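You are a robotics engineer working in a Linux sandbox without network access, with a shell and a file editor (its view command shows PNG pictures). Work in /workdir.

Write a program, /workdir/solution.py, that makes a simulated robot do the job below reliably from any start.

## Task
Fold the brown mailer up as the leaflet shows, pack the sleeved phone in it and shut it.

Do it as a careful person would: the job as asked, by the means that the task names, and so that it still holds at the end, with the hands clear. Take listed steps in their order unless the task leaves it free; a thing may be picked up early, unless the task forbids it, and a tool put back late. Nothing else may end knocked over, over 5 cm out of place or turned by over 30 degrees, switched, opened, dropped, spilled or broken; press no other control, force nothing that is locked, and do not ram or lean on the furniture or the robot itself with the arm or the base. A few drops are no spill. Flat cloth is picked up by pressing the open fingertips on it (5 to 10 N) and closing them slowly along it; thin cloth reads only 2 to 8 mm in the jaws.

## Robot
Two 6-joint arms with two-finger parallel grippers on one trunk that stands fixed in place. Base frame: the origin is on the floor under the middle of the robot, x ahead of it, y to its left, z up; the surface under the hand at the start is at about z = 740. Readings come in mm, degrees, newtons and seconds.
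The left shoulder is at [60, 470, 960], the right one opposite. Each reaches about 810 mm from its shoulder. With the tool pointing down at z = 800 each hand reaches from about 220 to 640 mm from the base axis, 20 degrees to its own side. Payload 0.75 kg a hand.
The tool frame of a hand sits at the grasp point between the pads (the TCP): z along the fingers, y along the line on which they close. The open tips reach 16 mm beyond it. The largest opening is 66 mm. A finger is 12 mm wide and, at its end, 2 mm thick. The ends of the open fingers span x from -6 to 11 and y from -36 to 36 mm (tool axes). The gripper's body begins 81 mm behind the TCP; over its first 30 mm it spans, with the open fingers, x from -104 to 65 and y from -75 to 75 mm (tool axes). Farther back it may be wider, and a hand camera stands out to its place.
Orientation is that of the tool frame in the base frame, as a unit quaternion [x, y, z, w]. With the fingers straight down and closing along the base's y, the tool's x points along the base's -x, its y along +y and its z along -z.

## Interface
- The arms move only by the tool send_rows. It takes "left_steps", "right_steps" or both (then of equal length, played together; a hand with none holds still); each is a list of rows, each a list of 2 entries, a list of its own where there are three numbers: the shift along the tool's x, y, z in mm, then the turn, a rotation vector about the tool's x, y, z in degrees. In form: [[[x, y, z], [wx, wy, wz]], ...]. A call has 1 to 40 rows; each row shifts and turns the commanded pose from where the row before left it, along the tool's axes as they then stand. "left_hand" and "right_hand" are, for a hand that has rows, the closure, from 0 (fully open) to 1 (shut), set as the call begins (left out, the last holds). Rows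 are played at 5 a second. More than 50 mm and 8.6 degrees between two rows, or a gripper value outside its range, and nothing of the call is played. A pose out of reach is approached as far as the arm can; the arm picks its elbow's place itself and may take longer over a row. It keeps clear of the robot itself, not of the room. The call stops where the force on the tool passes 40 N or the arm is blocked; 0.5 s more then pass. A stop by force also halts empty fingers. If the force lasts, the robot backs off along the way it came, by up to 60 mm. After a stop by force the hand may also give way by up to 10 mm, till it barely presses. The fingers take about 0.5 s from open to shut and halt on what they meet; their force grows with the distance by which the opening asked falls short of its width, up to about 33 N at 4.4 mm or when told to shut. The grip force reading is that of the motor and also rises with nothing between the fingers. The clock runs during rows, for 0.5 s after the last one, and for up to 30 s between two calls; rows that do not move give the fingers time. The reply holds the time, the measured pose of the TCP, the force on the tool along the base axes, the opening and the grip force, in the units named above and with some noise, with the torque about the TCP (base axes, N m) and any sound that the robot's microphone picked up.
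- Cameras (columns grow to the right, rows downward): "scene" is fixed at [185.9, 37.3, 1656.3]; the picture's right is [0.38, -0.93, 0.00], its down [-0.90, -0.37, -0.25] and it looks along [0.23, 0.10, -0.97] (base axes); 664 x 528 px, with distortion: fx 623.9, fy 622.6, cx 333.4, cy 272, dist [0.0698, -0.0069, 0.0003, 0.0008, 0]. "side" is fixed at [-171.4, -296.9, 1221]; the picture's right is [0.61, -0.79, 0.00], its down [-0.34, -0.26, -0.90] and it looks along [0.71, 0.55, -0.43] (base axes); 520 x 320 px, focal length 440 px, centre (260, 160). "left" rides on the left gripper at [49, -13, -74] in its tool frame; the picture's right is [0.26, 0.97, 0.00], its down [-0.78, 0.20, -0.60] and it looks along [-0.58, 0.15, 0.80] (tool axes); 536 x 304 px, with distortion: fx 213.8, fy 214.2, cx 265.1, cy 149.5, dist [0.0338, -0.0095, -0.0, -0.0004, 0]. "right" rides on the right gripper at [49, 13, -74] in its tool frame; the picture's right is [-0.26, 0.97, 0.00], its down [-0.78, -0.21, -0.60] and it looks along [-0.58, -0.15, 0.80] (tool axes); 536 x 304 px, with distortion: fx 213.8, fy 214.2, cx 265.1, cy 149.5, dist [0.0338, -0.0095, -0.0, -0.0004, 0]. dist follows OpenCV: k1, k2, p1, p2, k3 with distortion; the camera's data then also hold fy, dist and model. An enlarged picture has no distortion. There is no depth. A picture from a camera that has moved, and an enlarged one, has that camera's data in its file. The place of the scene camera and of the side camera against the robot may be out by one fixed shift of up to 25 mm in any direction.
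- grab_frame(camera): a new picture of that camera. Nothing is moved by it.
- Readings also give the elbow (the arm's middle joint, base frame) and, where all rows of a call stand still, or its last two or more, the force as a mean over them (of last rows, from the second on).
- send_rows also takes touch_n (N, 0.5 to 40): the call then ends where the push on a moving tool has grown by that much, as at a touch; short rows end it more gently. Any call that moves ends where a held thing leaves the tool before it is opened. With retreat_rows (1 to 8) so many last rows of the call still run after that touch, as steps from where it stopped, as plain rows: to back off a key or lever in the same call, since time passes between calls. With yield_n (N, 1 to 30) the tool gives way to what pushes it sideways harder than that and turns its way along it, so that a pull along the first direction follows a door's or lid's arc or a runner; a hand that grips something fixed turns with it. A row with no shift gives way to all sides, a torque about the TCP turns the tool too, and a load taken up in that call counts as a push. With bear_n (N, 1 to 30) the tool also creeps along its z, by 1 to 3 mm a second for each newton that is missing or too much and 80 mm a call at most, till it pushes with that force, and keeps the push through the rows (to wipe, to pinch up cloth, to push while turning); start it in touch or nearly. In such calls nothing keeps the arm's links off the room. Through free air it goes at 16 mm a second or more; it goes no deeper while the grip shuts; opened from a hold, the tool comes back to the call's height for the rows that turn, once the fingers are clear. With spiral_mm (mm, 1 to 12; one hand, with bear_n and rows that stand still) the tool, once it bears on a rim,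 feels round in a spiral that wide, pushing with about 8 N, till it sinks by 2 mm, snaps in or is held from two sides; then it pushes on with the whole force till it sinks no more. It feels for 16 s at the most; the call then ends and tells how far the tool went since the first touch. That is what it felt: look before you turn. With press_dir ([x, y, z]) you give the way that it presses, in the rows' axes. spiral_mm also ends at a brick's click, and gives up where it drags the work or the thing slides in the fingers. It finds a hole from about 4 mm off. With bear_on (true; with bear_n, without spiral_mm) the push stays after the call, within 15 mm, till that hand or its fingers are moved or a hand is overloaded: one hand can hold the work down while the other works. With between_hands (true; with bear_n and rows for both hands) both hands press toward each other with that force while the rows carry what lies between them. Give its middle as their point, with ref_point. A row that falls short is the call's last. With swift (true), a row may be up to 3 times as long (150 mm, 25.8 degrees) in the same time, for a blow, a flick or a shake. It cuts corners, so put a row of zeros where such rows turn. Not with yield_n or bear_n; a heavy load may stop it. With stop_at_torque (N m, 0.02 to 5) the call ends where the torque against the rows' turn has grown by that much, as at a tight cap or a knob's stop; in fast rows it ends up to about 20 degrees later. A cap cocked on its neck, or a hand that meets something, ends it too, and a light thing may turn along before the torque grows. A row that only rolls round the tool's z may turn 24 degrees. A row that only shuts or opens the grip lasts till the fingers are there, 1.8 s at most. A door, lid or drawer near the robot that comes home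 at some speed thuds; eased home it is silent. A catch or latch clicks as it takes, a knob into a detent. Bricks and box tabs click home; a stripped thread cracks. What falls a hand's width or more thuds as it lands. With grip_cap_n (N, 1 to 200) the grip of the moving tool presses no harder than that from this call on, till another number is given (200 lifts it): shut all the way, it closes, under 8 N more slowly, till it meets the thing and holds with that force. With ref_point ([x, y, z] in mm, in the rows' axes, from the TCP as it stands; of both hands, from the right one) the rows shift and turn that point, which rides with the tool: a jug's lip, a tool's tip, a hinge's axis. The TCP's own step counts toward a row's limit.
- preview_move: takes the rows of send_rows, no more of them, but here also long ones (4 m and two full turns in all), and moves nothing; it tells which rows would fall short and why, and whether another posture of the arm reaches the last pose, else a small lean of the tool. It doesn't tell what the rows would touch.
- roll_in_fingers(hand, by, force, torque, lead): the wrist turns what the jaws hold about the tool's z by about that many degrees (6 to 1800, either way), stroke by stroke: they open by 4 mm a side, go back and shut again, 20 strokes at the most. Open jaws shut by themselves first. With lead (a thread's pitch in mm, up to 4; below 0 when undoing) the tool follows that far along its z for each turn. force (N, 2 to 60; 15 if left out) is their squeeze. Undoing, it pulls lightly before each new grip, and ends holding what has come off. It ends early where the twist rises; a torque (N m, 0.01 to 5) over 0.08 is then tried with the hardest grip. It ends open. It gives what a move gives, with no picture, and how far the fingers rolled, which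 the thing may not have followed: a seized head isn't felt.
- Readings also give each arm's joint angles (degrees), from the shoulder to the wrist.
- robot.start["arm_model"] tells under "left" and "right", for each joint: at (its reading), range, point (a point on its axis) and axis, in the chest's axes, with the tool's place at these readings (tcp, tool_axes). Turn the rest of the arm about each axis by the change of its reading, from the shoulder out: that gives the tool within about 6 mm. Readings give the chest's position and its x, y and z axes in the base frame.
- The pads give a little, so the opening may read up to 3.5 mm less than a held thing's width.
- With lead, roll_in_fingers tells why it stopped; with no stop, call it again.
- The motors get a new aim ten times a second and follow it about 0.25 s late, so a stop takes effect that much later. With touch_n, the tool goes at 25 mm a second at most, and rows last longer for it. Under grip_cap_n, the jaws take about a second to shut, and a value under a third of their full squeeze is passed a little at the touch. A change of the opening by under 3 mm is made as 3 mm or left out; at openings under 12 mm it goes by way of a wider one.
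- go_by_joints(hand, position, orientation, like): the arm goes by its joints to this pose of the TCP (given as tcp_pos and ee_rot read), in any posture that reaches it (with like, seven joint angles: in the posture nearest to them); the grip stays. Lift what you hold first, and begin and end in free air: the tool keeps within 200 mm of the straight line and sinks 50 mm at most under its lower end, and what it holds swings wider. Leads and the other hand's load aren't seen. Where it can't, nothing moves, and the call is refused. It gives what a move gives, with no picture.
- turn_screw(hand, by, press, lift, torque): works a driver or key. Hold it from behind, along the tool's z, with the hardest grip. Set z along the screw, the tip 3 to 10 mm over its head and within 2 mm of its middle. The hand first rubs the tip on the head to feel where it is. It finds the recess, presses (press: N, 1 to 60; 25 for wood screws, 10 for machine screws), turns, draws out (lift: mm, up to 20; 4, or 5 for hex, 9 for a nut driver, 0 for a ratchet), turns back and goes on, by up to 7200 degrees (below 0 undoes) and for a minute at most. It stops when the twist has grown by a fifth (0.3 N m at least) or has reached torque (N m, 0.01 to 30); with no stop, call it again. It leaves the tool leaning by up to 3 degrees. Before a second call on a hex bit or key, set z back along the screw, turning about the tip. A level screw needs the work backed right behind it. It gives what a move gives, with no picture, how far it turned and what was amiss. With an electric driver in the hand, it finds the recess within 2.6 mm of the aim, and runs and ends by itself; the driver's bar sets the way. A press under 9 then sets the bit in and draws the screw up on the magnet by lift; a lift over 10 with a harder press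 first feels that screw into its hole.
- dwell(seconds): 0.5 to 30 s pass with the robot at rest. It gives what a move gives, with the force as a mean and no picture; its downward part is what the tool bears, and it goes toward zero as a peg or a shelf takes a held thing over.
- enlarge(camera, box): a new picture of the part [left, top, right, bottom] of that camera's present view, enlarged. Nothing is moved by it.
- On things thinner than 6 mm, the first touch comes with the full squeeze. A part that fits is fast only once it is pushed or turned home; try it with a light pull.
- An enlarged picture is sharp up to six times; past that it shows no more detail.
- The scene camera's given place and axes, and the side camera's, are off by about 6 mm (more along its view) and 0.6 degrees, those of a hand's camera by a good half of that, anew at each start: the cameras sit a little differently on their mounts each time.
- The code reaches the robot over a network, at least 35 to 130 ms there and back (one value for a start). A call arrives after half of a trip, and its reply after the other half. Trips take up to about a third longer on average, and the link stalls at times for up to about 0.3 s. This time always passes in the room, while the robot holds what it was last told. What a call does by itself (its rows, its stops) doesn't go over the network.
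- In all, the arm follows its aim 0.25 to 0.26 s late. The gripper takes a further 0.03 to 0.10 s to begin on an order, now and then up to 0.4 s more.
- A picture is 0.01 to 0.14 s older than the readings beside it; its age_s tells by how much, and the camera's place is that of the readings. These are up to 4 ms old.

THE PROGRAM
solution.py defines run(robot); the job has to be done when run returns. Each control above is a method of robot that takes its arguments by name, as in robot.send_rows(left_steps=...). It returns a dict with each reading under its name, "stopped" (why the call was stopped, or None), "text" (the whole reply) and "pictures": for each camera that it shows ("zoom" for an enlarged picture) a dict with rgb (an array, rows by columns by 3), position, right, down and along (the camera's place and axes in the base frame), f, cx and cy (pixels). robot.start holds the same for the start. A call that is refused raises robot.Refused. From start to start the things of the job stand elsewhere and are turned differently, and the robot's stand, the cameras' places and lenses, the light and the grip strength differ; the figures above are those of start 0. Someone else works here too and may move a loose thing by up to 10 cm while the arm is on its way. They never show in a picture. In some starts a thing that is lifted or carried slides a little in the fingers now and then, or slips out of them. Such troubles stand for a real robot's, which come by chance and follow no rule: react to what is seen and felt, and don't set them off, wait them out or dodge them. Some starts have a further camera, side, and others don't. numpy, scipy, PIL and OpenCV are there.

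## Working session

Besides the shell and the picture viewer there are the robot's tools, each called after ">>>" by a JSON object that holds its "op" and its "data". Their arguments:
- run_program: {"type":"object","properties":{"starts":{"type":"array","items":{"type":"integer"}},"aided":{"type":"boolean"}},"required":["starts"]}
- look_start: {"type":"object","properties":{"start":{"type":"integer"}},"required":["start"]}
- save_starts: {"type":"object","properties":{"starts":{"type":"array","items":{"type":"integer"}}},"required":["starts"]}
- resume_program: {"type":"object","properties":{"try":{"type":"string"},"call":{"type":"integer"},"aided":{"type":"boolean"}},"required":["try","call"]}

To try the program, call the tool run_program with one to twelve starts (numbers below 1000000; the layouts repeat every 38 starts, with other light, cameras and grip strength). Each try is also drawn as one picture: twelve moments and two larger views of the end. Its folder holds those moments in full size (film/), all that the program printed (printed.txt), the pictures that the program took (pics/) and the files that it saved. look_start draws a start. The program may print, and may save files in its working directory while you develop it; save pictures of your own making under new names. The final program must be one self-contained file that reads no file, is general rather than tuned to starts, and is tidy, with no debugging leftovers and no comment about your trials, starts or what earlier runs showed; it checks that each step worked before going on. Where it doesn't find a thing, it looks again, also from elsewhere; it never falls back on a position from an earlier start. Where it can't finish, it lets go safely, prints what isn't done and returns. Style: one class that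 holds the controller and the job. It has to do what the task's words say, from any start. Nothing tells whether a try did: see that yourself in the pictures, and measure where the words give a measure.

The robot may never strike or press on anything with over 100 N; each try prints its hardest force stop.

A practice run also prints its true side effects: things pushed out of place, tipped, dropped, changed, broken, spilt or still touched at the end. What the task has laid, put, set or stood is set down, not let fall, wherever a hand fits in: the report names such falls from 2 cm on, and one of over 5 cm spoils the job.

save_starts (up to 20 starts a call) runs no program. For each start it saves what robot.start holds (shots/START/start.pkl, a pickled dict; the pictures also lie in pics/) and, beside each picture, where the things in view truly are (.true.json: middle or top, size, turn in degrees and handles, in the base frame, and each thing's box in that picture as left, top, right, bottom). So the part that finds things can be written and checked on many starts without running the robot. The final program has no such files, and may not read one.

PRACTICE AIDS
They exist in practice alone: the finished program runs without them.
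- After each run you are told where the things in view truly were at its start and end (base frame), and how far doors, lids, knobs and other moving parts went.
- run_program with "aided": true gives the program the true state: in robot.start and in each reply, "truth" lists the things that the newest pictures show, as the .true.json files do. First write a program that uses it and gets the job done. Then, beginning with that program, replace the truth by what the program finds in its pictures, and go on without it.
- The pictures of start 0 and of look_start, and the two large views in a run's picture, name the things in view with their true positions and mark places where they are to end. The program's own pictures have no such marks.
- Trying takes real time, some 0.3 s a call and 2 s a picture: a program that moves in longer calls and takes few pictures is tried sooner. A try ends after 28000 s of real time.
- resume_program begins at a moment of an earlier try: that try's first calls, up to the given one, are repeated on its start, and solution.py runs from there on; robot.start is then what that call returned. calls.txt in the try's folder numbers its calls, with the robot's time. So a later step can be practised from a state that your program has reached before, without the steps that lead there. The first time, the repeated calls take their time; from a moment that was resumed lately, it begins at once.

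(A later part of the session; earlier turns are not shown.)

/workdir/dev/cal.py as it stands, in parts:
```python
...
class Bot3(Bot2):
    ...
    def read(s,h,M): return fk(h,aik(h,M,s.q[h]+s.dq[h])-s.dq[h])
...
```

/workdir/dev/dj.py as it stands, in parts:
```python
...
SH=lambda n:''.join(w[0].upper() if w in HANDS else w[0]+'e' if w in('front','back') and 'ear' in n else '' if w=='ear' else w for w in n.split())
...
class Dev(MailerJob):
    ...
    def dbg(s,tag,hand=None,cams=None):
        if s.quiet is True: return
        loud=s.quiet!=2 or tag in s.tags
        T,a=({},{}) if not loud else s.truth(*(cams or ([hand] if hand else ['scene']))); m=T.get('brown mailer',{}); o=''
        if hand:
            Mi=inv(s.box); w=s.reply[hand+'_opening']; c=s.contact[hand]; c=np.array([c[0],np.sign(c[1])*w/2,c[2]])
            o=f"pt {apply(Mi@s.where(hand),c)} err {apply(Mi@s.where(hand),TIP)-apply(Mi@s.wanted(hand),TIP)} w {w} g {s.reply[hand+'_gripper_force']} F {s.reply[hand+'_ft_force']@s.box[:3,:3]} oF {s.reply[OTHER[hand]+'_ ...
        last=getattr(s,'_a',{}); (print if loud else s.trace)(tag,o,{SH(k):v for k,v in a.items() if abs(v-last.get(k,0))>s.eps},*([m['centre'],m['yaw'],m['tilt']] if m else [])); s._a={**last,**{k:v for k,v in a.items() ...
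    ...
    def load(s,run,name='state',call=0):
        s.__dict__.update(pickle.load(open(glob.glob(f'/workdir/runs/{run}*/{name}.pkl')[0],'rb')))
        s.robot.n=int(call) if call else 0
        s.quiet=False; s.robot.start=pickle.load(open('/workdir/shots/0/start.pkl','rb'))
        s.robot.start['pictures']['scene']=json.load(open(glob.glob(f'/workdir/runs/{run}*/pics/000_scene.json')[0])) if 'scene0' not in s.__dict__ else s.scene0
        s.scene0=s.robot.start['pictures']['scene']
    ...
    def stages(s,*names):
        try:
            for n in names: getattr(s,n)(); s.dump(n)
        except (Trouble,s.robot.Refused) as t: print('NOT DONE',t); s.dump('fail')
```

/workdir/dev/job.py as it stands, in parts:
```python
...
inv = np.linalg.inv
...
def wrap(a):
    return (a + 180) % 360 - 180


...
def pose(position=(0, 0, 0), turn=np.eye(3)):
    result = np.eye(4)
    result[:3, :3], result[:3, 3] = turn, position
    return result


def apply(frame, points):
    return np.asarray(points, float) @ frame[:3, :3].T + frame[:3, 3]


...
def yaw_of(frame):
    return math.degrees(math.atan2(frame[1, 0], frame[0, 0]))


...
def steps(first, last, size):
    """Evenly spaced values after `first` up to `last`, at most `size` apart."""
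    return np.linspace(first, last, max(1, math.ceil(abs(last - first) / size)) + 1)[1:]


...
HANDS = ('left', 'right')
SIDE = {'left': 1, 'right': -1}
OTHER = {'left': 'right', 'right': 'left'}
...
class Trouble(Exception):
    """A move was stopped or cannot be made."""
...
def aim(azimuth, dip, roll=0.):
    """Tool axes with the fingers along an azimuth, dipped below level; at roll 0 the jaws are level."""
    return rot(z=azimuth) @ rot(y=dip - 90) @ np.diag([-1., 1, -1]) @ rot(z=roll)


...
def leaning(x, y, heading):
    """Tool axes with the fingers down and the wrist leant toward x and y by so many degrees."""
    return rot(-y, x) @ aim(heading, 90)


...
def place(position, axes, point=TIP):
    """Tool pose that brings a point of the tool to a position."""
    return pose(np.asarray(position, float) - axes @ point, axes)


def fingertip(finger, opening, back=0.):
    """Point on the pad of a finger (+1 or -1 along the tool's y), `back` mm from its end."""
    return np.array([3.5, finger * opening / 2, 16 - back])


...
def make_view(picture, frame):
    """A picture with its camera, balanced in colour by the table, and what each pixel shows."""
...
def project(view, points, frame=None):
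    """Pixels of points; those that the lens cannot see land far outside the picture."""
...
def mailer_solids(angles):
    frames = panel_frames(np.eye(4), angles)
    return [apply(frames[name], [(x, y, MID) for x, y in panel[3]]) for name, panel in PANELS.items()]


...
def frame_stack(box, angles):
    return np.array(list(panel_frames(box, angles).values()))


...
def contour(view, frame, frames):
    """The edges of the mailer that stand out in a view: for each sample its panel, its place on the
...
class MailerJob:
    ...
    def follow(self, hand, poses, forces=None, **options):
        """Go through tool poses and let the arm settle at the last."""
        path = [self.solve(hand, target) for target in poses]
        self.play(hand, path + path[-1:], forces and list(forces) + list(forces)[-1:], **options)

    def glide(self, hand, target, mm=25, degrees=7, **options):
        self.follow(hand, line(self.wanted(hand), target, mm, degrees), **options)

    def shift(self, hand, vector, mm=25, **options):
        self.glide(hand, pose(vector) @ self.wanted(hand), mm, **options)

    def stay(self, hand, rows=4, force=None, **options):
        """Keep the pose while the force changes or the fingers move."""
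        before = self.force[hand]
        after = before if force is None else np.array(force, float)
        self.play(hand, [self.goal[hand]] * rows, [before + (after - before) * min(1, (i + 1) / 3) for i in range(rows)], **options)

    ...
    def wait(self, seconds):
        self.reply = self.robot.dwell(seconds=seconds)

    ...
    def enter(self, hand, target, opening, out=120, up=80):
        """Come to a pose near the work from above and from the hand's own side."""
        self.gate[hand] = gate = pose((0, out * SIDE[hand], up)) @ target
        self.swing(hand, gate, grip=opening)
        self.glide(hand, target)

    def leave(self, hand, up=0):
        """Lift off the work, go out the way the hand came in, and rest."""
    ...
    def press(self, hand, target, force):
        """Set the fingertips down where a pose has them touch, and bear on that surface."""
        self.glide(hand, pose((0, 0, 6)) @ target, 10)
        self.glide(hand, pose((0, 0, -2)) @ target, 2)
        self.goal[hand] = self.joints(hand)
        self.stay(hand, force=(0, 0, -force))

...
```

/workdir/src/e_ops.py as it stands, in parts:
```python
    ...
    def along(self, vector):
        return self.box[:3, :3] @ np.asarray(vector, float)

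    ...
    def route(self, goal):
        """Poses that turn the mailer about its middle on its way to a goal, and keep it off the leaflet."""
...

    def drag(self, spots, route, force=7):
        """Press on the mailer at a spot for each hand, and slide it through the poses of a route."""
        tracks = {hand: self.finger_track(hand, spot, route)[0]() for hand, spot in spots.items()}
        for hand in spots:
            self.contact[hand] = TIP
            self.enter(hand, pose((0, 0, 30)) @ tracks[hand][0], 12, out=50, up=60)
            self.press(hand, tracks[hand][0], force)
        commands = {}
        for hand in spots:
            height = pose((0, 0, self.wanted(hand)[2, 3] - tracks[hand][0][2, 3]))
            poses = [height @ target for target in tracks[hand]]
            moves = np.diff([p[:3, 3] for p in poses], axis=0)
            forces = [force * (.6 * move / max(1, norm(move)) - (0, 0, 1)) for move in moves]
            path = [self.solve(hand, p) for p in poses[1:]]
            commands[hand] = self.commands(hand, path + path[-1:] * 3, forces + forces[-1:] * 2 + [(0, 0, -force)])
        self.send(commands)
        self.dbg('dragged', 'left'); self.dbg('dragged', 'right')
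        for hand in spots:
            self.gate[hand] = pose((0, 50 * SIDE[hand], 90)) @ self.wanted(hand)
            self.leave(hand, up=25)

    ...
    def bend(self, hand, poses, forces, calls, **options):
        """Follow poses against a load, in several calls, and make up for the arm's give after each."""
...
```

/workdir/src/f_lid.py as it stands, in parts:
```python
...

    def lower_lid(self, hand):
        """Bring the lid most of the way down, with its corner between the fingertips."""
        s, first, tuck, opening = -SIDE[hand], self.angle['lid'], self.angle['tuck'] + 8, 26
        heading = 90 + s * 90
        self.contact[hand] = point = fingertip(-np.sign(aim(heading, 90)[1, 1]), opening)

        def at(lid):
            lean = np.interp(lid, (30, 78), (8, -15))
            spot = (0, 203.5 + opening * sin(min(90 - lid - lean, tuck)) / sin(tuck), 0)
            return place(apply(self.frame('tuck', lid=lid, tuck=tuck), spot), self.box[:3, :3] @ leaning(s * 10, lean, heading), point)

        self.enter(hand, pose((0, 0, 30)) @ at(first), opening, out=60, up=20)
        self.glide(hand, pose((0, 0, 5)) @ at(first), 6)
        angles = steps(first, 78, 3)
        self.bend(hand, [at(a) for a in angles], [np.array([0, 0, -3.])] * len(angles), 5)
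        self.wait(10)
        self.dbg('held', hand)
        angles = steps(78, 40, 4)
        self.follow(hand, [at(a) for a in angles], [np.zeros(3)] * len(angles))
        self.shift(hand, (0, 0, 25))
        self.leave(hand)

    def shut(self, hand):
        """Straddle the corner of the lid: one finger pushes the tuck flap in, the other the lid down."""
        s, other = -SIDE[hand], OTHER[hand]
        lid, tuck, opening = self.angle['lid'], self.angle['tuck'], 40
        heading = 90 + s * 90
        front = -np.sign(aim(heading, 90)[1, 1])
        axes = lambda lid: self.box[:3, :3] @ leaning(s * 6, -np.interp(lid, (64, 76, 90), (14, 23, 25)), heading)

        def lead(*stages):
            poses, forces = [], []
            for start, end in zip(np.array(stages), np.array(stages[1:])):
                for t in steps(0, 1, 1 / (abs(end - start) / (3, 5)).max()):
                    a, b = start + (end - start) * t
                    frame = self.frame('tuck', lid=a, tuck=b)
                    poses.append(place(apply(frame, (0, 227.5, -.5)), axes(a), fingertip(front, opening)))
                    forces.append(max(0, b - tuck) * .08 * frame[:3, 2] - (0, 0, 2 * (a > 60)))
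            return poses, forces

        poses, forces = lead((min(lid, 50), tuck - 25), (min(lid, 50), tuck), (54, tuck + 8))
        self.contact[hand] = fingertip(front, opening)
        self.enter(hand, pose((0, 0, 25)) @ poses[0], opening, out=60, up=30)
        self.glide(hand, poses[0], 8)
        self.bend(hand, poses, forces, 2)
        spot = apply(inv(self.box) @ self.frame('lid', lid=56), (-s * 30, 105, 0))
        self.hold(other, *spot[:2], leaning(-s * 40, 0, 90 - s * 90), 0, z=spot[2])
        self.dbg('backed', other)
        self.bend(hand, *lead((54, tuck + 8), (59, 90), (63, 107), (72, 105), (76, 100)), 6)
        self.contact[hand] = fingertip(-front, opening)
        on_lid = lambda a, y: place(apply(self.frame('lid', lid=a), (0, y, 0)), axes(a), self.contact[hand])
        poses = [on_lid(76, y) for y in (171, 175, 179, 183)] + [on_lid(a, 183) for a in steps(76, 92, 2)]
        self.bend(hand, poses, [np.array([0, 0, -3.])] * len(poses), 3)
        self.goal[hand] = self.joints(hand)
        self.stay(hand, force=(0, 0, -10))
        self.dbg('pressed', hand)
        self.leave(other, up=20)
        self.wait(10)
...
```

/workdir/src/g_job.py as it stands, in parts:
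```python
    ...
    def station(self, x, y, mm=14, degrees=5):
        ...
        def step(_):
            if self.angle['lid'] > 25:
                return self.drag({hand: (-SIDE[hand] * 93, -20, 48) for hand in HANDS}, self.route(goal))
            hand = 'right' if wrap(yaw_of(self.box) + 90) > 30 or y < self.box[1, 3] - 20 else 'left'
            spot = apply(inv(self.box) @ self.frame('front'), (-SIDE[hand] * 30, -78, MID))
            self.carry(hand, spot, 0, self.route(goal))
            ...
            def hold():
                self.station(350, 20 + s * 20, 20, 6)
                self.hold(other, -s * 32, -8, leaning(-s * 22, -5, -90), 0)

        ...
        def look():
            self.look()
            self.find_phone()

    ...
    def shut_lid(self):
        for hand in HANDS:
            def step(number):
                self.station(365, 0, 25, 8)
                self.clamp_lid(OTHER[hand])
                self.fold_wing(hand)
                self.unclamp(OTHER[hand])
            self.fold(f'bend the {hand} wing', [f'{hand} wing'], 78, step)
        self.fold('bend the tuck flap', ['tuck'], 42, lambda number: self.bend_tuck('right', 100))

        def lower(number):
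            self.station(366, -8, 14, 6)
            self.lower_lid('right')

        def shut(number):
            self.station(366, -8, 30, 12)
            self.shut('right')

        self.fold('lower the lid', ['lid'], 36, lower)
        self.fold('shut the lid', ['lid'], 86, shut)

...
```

View /workdir/runs/081_start41/film.png

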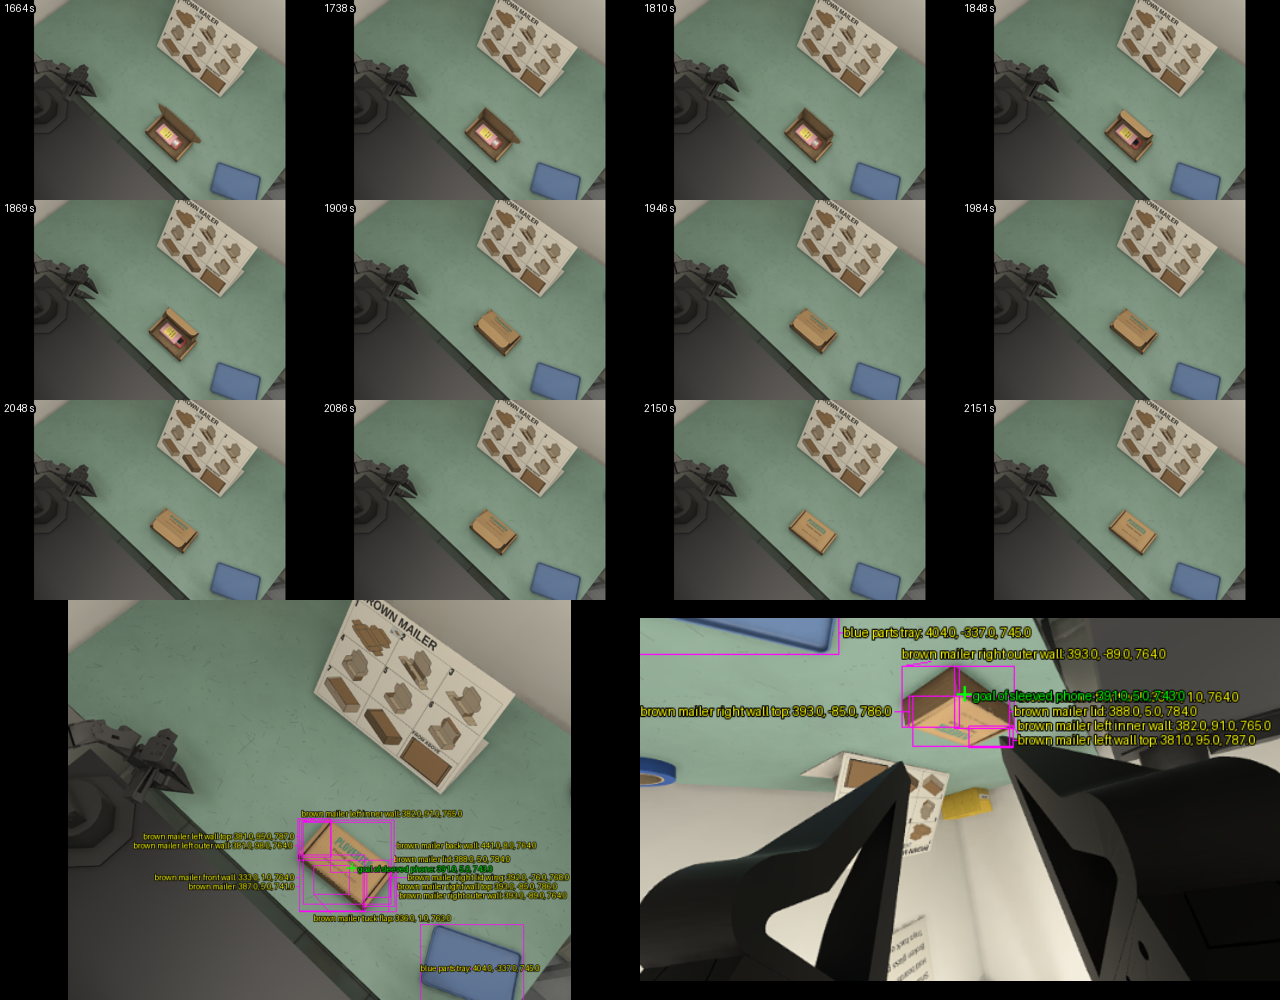

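```bash
cd /workdir; python3 - <<'E'
p='src/f_lid.py'; t=open(p).read()
a=t.index("    def lower_lid"); b=t.index("        self.contact[hand] = fingertip(-front, opening)")
t=t[:a]+'''    def lower_lid(self, hand):
        """Bring the lid well down, with its corner between the fingertips."""
        s, first, opening = -SIDE[hand], self.angle['lid'], 18
        heading = 90 + s * 90
        self.contact[hand] = point = fingertip(-np.sign(aim(heading, 90)[1, 1]), opening)

        def at(lid):
            axes = leaning(s * 10, np.interp(lid, (30, 64), (8, -4)), heading)
            return place(apply(self.frame('tuck', lid=lid), (0, 214.5, 2)), self.box[:3, :3] @ axes, point)

        self.enter(hand, pose((0, 0, 30)) @ at(first), opening, out=60, up=20)
        self.press(hand, at(first), 8)
        angles = steps(first, 64, 3)
        forces = [self.along((0, -np.interp(a, (10, 35), (2.5, 0)), -np.interp(a, (10, 45), (8, 3)))) for a in angles]
        self.bend(hand, [at(a) for a in angles], forces, 5)
        self.wait(10)
        self.dbg('held', hand)
        angles = steps(64, 32, 4)
        self.follow(hand, [at(a) for a in angles], [np.zeros(3)] * len(angles))
        self.shift(hand, (0, 0, 25))
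        self.leave(hand)

    def hold_hinge(self, hand):
        """Bear on the lowered lid next to its hinge."""
        s = -SIDE[hand]
        x, y, z = apply(inv(self.box) @ self.frame('lid', lid=48), (s * 30, 107, 0))
        self.hold(hand, x, y, leaning(s * 40, 0, 90 + s * 90), 0, 5, z=z)
        self.stay(hand, force=self.along((0, -4, -16)))
        self.dbg('backed', hand)

    def tuck_in(self, hand):
        """Straddle the corner of the lid: one finger pushes the tuck flap in, the other the lid down."""
        s, other = -SIDE[hand], OTHER[hand]
        lid, tuck, opening = self.angle['lid'], self.angle['tuck'], 40
        if lid > 66:
            raise Trouble('the lid is too low for its flap to swing in')
        heading = 90 + s * 90
        front = -np.sign(aim(heading, 90)[1, 1])
        axes = lambda lid: self.box[:3, :3] @ leaning(s * 6, -np.interp(lid, (64, 76, 90), (14, 23, 25)), heading)

        def lead(*stages):
            poses, forces = [], []
            for start, end in zip(np.array(stages), np.array(stages[1:])):
                for t in steps(0, 1, 1 / (abs(end - start) / (3, 5)).max()):
                    a, b = start + (end - start) * t
                    frame = self.frame('tuck', lid=a, tuck=b)
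                    poses.append(place(apply(frame, (0, 228.5, -.5)), axes(a), fingertip(front, opening)))
                    forces.append(max(0, b - tuck) * .13 * frame[:3, 2] - (0, 0, 2 * (a > 60)))
            return poses, forces

        poses, forces = lead((lid, tuck - 25), (lid, tuck), (max(lid, 54), tuck + 8))
        self.contact[hand] = fingertip(front, opening)
        self.enter(hand, pose((0, 0, 25)) @ poses[0], opening, out=60, up=30)
        self.glide(hand, poses[0], 8)
        self.bend(hand, poses, forces, 2)
        self.bend(hand, *lead((max(lid, 54), tuck + 8), (max(lid, 59), 90), (63, 107), (72, 105), (76, 100)), 6)
'''+t[b:]
open(p,'w').write(t)
p='src/g_job.py'; t=open(p).read()
t=t.replace("""            self.shut('right')
""","""            self.hold_hinge('left')
            self.look('lid')
            self.tuck_in('right')
""")
t=t.replace("['lid'], 36, lower","['lid'], 28, lower")
t=t.replace("return self.drag({hand: (-SIDE[hand] * 93, -20, 48) for hand in HANDS}, self.route(goal))","return self.drag({hand: (-SIDE[hand] * 91, -20, 48) for hand in HANDS}, self.route(goal), 9, 0)")
open(p,'w').write(t)
p='src/e_ops.py'; t=open(p).read()
t=t.replace("def drag(self, spots, route, force=7):","def drag(self, spots, route, force=7, opening=12):").replace("tracks[hand][0], 12, out=50, up=60)","tracks[hand][0], opening, out=50, up=60)")
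open(p,'w').write(t)
E
python3 - <<'E'
import pickle,glob,numpy as np,sys
sys.path.insert(0,'/workdir/dev')
from dj import *
for f in sorted(glob.glob('/workdir/runs/*/look*.pk')):
    d=pickle.load(open(f,'rb')); o=d['old'][1]
    print(f[14:17],f[-5:-3],[SH(c) for c in d['creases']],np.round(d['box'][:2,3]-d['old'][0][:2,3]),round(wrap(yaw_of(d['box'])-yaw_of(d['old'][0]))),{SH(k):round(v) for k,v in d['angle'].items() if abs(v-o[k])>5},[SH(c) for c in d['creases'] if c not in d['fresh']] or '')
E
```

```text
055 01 ['front'] [-1. -1.] 0 {} 
055 02 ['front'] [-1. -4.] 0 {} 
055 03 ['front'] [-0.  2.] 0 {} 
057 01 [] [-1. -2.] -1 {} 
057 02 [] [ 1. -2.] 0 {} 
059 01 [] [0. 4.] -1 {} 
059 02 [] [-0. -4.] 0 {'tuck': 18} 
060 01 [] [ 2. 12.] -1 {} 
060 02 [] [ -2. -17.] -1 {'tuck': 13} 
062 01 ['front'] [-1.  0.] 0 {} 
062 02 ['front'] [-1. -3.] -1 {} 
062 03 ['front'] [1. 1.] 0 {'front': 15} 
062 04 ['tuck'] [ 0. -1.] 0 {} 
062 05 ['tuck'] [ 0. -2.] 0 {} 
062 06 ['tuck'] [ 1. -3.] 0 {'tuck': 16} 
062 07 ['front'] [ 0. -2.] 1 {'front': 88, 'Lfe': -14} 
062 08 ['back'] [1. 1.] 0 {'back': 44} 
062 09 [] [-23.   0.] -85 {'Rfe': -14} 
062 10 ['back'] [0. 0.] 0 {} ['back']
062 11 ['back'] [-0. -0.] 0 {} ['back']
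062 12 ['back'] [0. 0.] 0 {} ['back']
065 01 ['front'] [1. 3.] 0 {'front': 15} 
065 02 ['tuck'] [ 0. -1.] 0 {'tuck': 16} 
065 03 ['front'] [ 2. -3.] 0 {'front': 88, 'Lfe': -18} 
065 04 ['back'] [0. 1.] 0 {'back': 44} 
065 05 [] [-41.   7.] -87 {'Rfe': -18} 
065 06 ['back'] [-0. -0.] 0 {} ['back']
065 07 ['back'] [ 0. -0.] 0 {} ['back']
065 08 ['back'] [0. 0.] 0 {} ['back']
066 09 [] [0. 0.] 0 {} 
067 01 ['front'] [-0.  4.] 0 {'front': 16} 
067 02 ['tuck'] [-1. -2.] 0 {'tuck': 16} 
067 03 ['front'] [ 2. -2.] 0 {'front': 89, 'Lfe': -21} 
067 04 ['back'] [1. 2.] 0 {'back': 45} 
067 05 [] [-28.  48.] -91 {'Rfe': -21} 
067 06 ['back'] [-1. -0.] 0 {'back': 81, 'lid': 7} 
067 07 [] [ 46. -54.] 0 {} 
067 08 ['Rbe', 'Rfe'] [28.  7.] 12 {'Rfe': 8} ['Rbe']
067 09 [] [-32. -10.] -12 {'Rbe': 87} 
067 10 ['Rbe', 'Rfe'] [18.  6.] 7 {'Rfe': 32} ['Rbe']
067 11 [] [-17.  -5.] -7 {} 
067 12 ['Rbe', 'Rfe'] [ 4. -1.] 1 {'Rfe': 86} 
067 13 ['Lbe', 'Lfe'] [10. -5.] -1 {'Lfe': 55, 'Lbe': 86} 
067 14 ['Lbe', 'Lfe'] [3. 2.] -1 {'Lfe': 88} 
067 15 [] [-33.  29.] 1 {} 
067 16 ['Router', 'Rtop', 'Rinner'] [-0.  5.] 0 {'Rinner': 18} ['Router']
067 17 ['Router', 'Rtop', 'Rinner'] [ 1. -1.] -1 {'Rinner': 64} ['Router']
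067 18 ['Router', 'Rtop', 'Rinner'] [ 1. -4.] 0 {'Router': 14, 'Rinner': 70, 'Rfe': 78} 
067 19 ['Router', 'Rtop', 'Rinner'] [ 2. -2.] 1 {'Rtop': 109, 'Rfe': 88} 
068 07 [] [ 48. -55.] 0 {} 
068 08 ['Rbe'] [ 3. -2.] 0 {'Rbe': 86} 
068 09 ['Rfe'] [ 3. -2.] 0 {'Rfe': 85} 
068 10 ['Lbe'] [2. 2.] 0 {'Lbe': 84} 
068 11 ['Lfe'] [2. 2.] 0 {'Lfe': 88} 
068 12 [] [-32.  24.] 0 {} 
068 13 ['Router', 'Rtop', 'Rinner'] [-0.  5.] 0 {'Rinner': 19} ['Router']
068 14 ['Router', 'Rtop', 'Rinner'] [ 1. -1.] 0 {'Router': 52, 'Rtop': 38, 'Rinner': 26} 
068 15 ['Router', 'Rtop', 'Rinner'] [ 1. -0.] 0 {'Rinner': 62} 
068 16 ['Router', 'Rtop', 'Rinner'] [ 4. -1.] 1 {'Rinner': 67} 
068 17 ['Router', 'Rtop', 'Rinner'] [3. 0.] 1 {} 
069 12 [] [-32.  24.] 0 {} 
069 13 ['Router', 'Rtop', 'Rinner'] [-0.  4.] 0 {'Rinner': 18} ['Router']
069 14 ['Router', 'Rtop', 'Rinner'] [ 2. -0.] 0 {'Router': 52, 'Rtop': 38, 'Rinner': 26} 
070 15 [] [ 1. -2.] 0 {'Rinner': 64} 
071 15 [] [ 1. -2.] 0 {'Rinner': 61} 
072 15 [] [ 1. -2.] 0 {} 
072 16 [] [-0.  0.] 0 {'Rtop': 52, 'Rinner': 59} 
073 16 [] [0. 0.] 0 {'Router': 16, 'Rtop': 54, 'Rinner': 39} 
074 16 [] [1. 0.] 1 {'Rtop': 52, 'Rinner': 64} 
075 16 [] [-0.  0.] 0 {'back': 87, 'Rtop': 92} 
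076 07 [] [1. 0.] 0 {'back': 90, 'Lbe': -14} 
077 01 ['front'] [-0.  3.] 0 {'front': 15} 
077 02 ['tuck'] [  0. -11.] 0 {'tuck': 13} 
077 03 ['front'] [ 1. -1.] 1 {'front': 88, 'Lfe': -15} 
077 04 ['back'] [0. 1.] 0 {'back': 46} 
077 05 [] [-31.  58.] -91 {'Rfe': -15} 
077 06 ['back'] [-5.  1.] 2 {'back': 88, 'Lbe': -13} 
077 07 [] [ 55. -54.] -3 {'Rbe': -13} 
077 08 ['Rbe'] [ 3. -2.] 1 {'Rbe': 85} 
077 09 ['Rfe'] [ 3. -3.] 0 {'Rfe': 86} 
077 10 ['Lbe'] [2. 2.] 0 {'Lbe': 88} 
077 11 ['Lfe'] [3. 2.] 0 {'Lfe': 87} 
077 12 [] [-34.  23.] 0 {} 
077 13 ['Router', 'Rtop', 'Rinner'] [0. 5.] 0 {'Rinner': 18} ['Router']
077 14 ['Router', 'Rtop', 'Rinner'] [ 0. -1.] 0 {'Router': 40, 'Rtop': 51} 
077 15 ['Router', 'Rtop', 'Rinner'] [ 2. -1.] 0 {'Rtop': 89} ['Router', 'Rinner']
077 16 ['Router', 'Rtop', 'Rinner'] [ 0. -2.] 0 {} ['Router', 'Rinner']
077 17 ['Router', 'Rtop', 'Rinner'] [ 1. -2.] 0 {'Router': 89} ['Rinner']
078 18 [] [0. 0.] 0 {'Rinner': 88} 
078 19 [] [  0. -39.] 0 {} 
078 20 ['Louter', 'Ltop', 'Linner'] [ 1. -3.] 0 {'Linner': 18} 
078 21 ['Louter', 'Ltop', 'Linner'] [0. 2.] 0 {'Louter': 51, 'Ltop': 58} 
078 22 ['Louter', 'Ltop', 'Linner'] [1. 2.] 0 {'Louter': 89, 'Ltop': 85, 'Linner': 94} 
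078 23 [] [-1. -0.] 0 {} 
078 24 ['Lwing'] [-1.  1.] 0 {'Lwing': 88} 
078 25 ['Rwing'] [-11.  -2.] -1 {'Rwing': 31} 
078 26 ['Rwing'] [ 0. -1.] 0 {'Rwing': 92} 
078 27 ['tuck'] [ 2. -1.] 1 {} ['tuck']
078 28 ['tuck'] [1. 0.] 0 {} ['tuck']
078 29 ['tuck'] [ 1. -1.] 1 {} ['tuck']
079 30 ['tuck'] [0. 0.] 0 {} 
079 31 [] [19. -8.] 0 {} 
079 32 ['lid'] [23.  4.] 0 {'lid': 53, 'tuck': 52} 
079 33 [] [ 29. -30.] 0 {'tuck': 65} 
079 34 [] [ 28. -24.] -2 {} 
079 35 [] [ 27. -24.] -2 {} 
079 36 [] [ 25. -25.] -2 {} 
079 37 ['lid'] [0. 0.] 0 {} 
079 38 [] [0. 0.] 0 {} 
079 39 [] [0. 0.] 0 {} 
079 40 [] [0. 0.] 0 {} 
079 41 [] [0. 0.] 0 {} 
079 42 ['lid'] [0. 0.] 0 {} 
080 24 ['Lwing'] [-2.  2.] 0 {'tuck': 12, 'Lwing': 88} 
081 24 ['Lwing'] [-3.  1.] 0 {'Lwing': 92} 
081 25 ['Rwing'] [-3. -0.] 0 {'Rwing': 96} 
081 26 ['tuck'] [ 2. -0.] 0 {'tuck': 63} 
081 27 [] [ 16. -10.] 0 {} 
081 28 ['lid'] [32. -1.] -1 {'lid': 44, 'tuck': 66} 
081 29 [] [-6. 19.] 3 {} 
081 30 [] [-1. -2.] 1 {} 
081 31 ['lid'] [4. 1.] 1 {'tuck': 60} 
081 32 [] [-7. -3.] -2 {} 
081 33 ['lid'] [-3.  1.] 3 {'lid': 92, 'tuck': 88} 
```

```bash
cd /workdir/dev; cat > lk.py <<'E'
from dj import *
def load(k):
    d=pickle.load(open(glob.glob(f'/workdir/runs/{k[:3]}*/look{k[4:]}.pk')[0],'rb'))
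    d['views']=[make_view(*d['pics'][n]) for n in ('scene','left','right') if n in d['pics']]
    return d
def tile(d,box=None,ang=None,cams=None,size=(480,384),draw=True,kinds=False):
    out=[]; box=d['box'] if box is None else box; ang=ang or d['angle']
    for i,(v,n) in enumerate(zip(d['views'],d['pics'])):
        fr=v.frame if cams is None else cams[i]
        im=np.clip(v.rgb,0,255).astype(np.uint8)[...,::-1]
        if kinds: im=np.array([(90,90,90),(90,150,90),(40,90,160),(230,230,230),(200,100,0),(200,150,255),(0,0,255),(0,255,255),(255,0,255)],np.uint8)[v.kinds]
        P=np.vstack(mailer_solids(ang)); px=project(v,apply(box,P),fr); px=px[px[:,0]>-999]; lo,hi=px.min(0),px.max(0); c=(lo+hi)/2; sc=min(size[0]/(hi-lo)[0],size[1]/(hi-lo)[1])/1.15
        M=np.array([[sc,0,size[0]/2-sc*c[0]],[0,sc,size[1]/2-sc*c[1]]]); im=cv2.warpAffine(im,M,size,flags=cv2.INTER_AREA)
        if draw:
            _,_,p,_,inner=contour(v,fr,frame_stack(box,ang))
            for q,k in zip(p@M[:,:2].T+M[:,2],inner): cv2.circle(im,tuple(np.int32(q*16+8)),12,(255,255,0) if k else (0,0,255),-1,cv2.LINE_AA,4)
        out.append(im)
    return np.hstack(out)
if __name__=='__main__':
    import sys
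    ks=[a for a in sys.argv[1:] if a!='k']; cv2.imwrite('/tmp/o.png',np.vstack([tile(load(k),kinds='k' in sys.argv) for k in ks]))
    print([v.rgb.shape for v in load(ks[0])['views']])
E
python3 lk.py 077_02 077_04 077_09 077_14
```

```text
[(528, 664, 3), (306, 536, 3), (306, 536, 3)]
```

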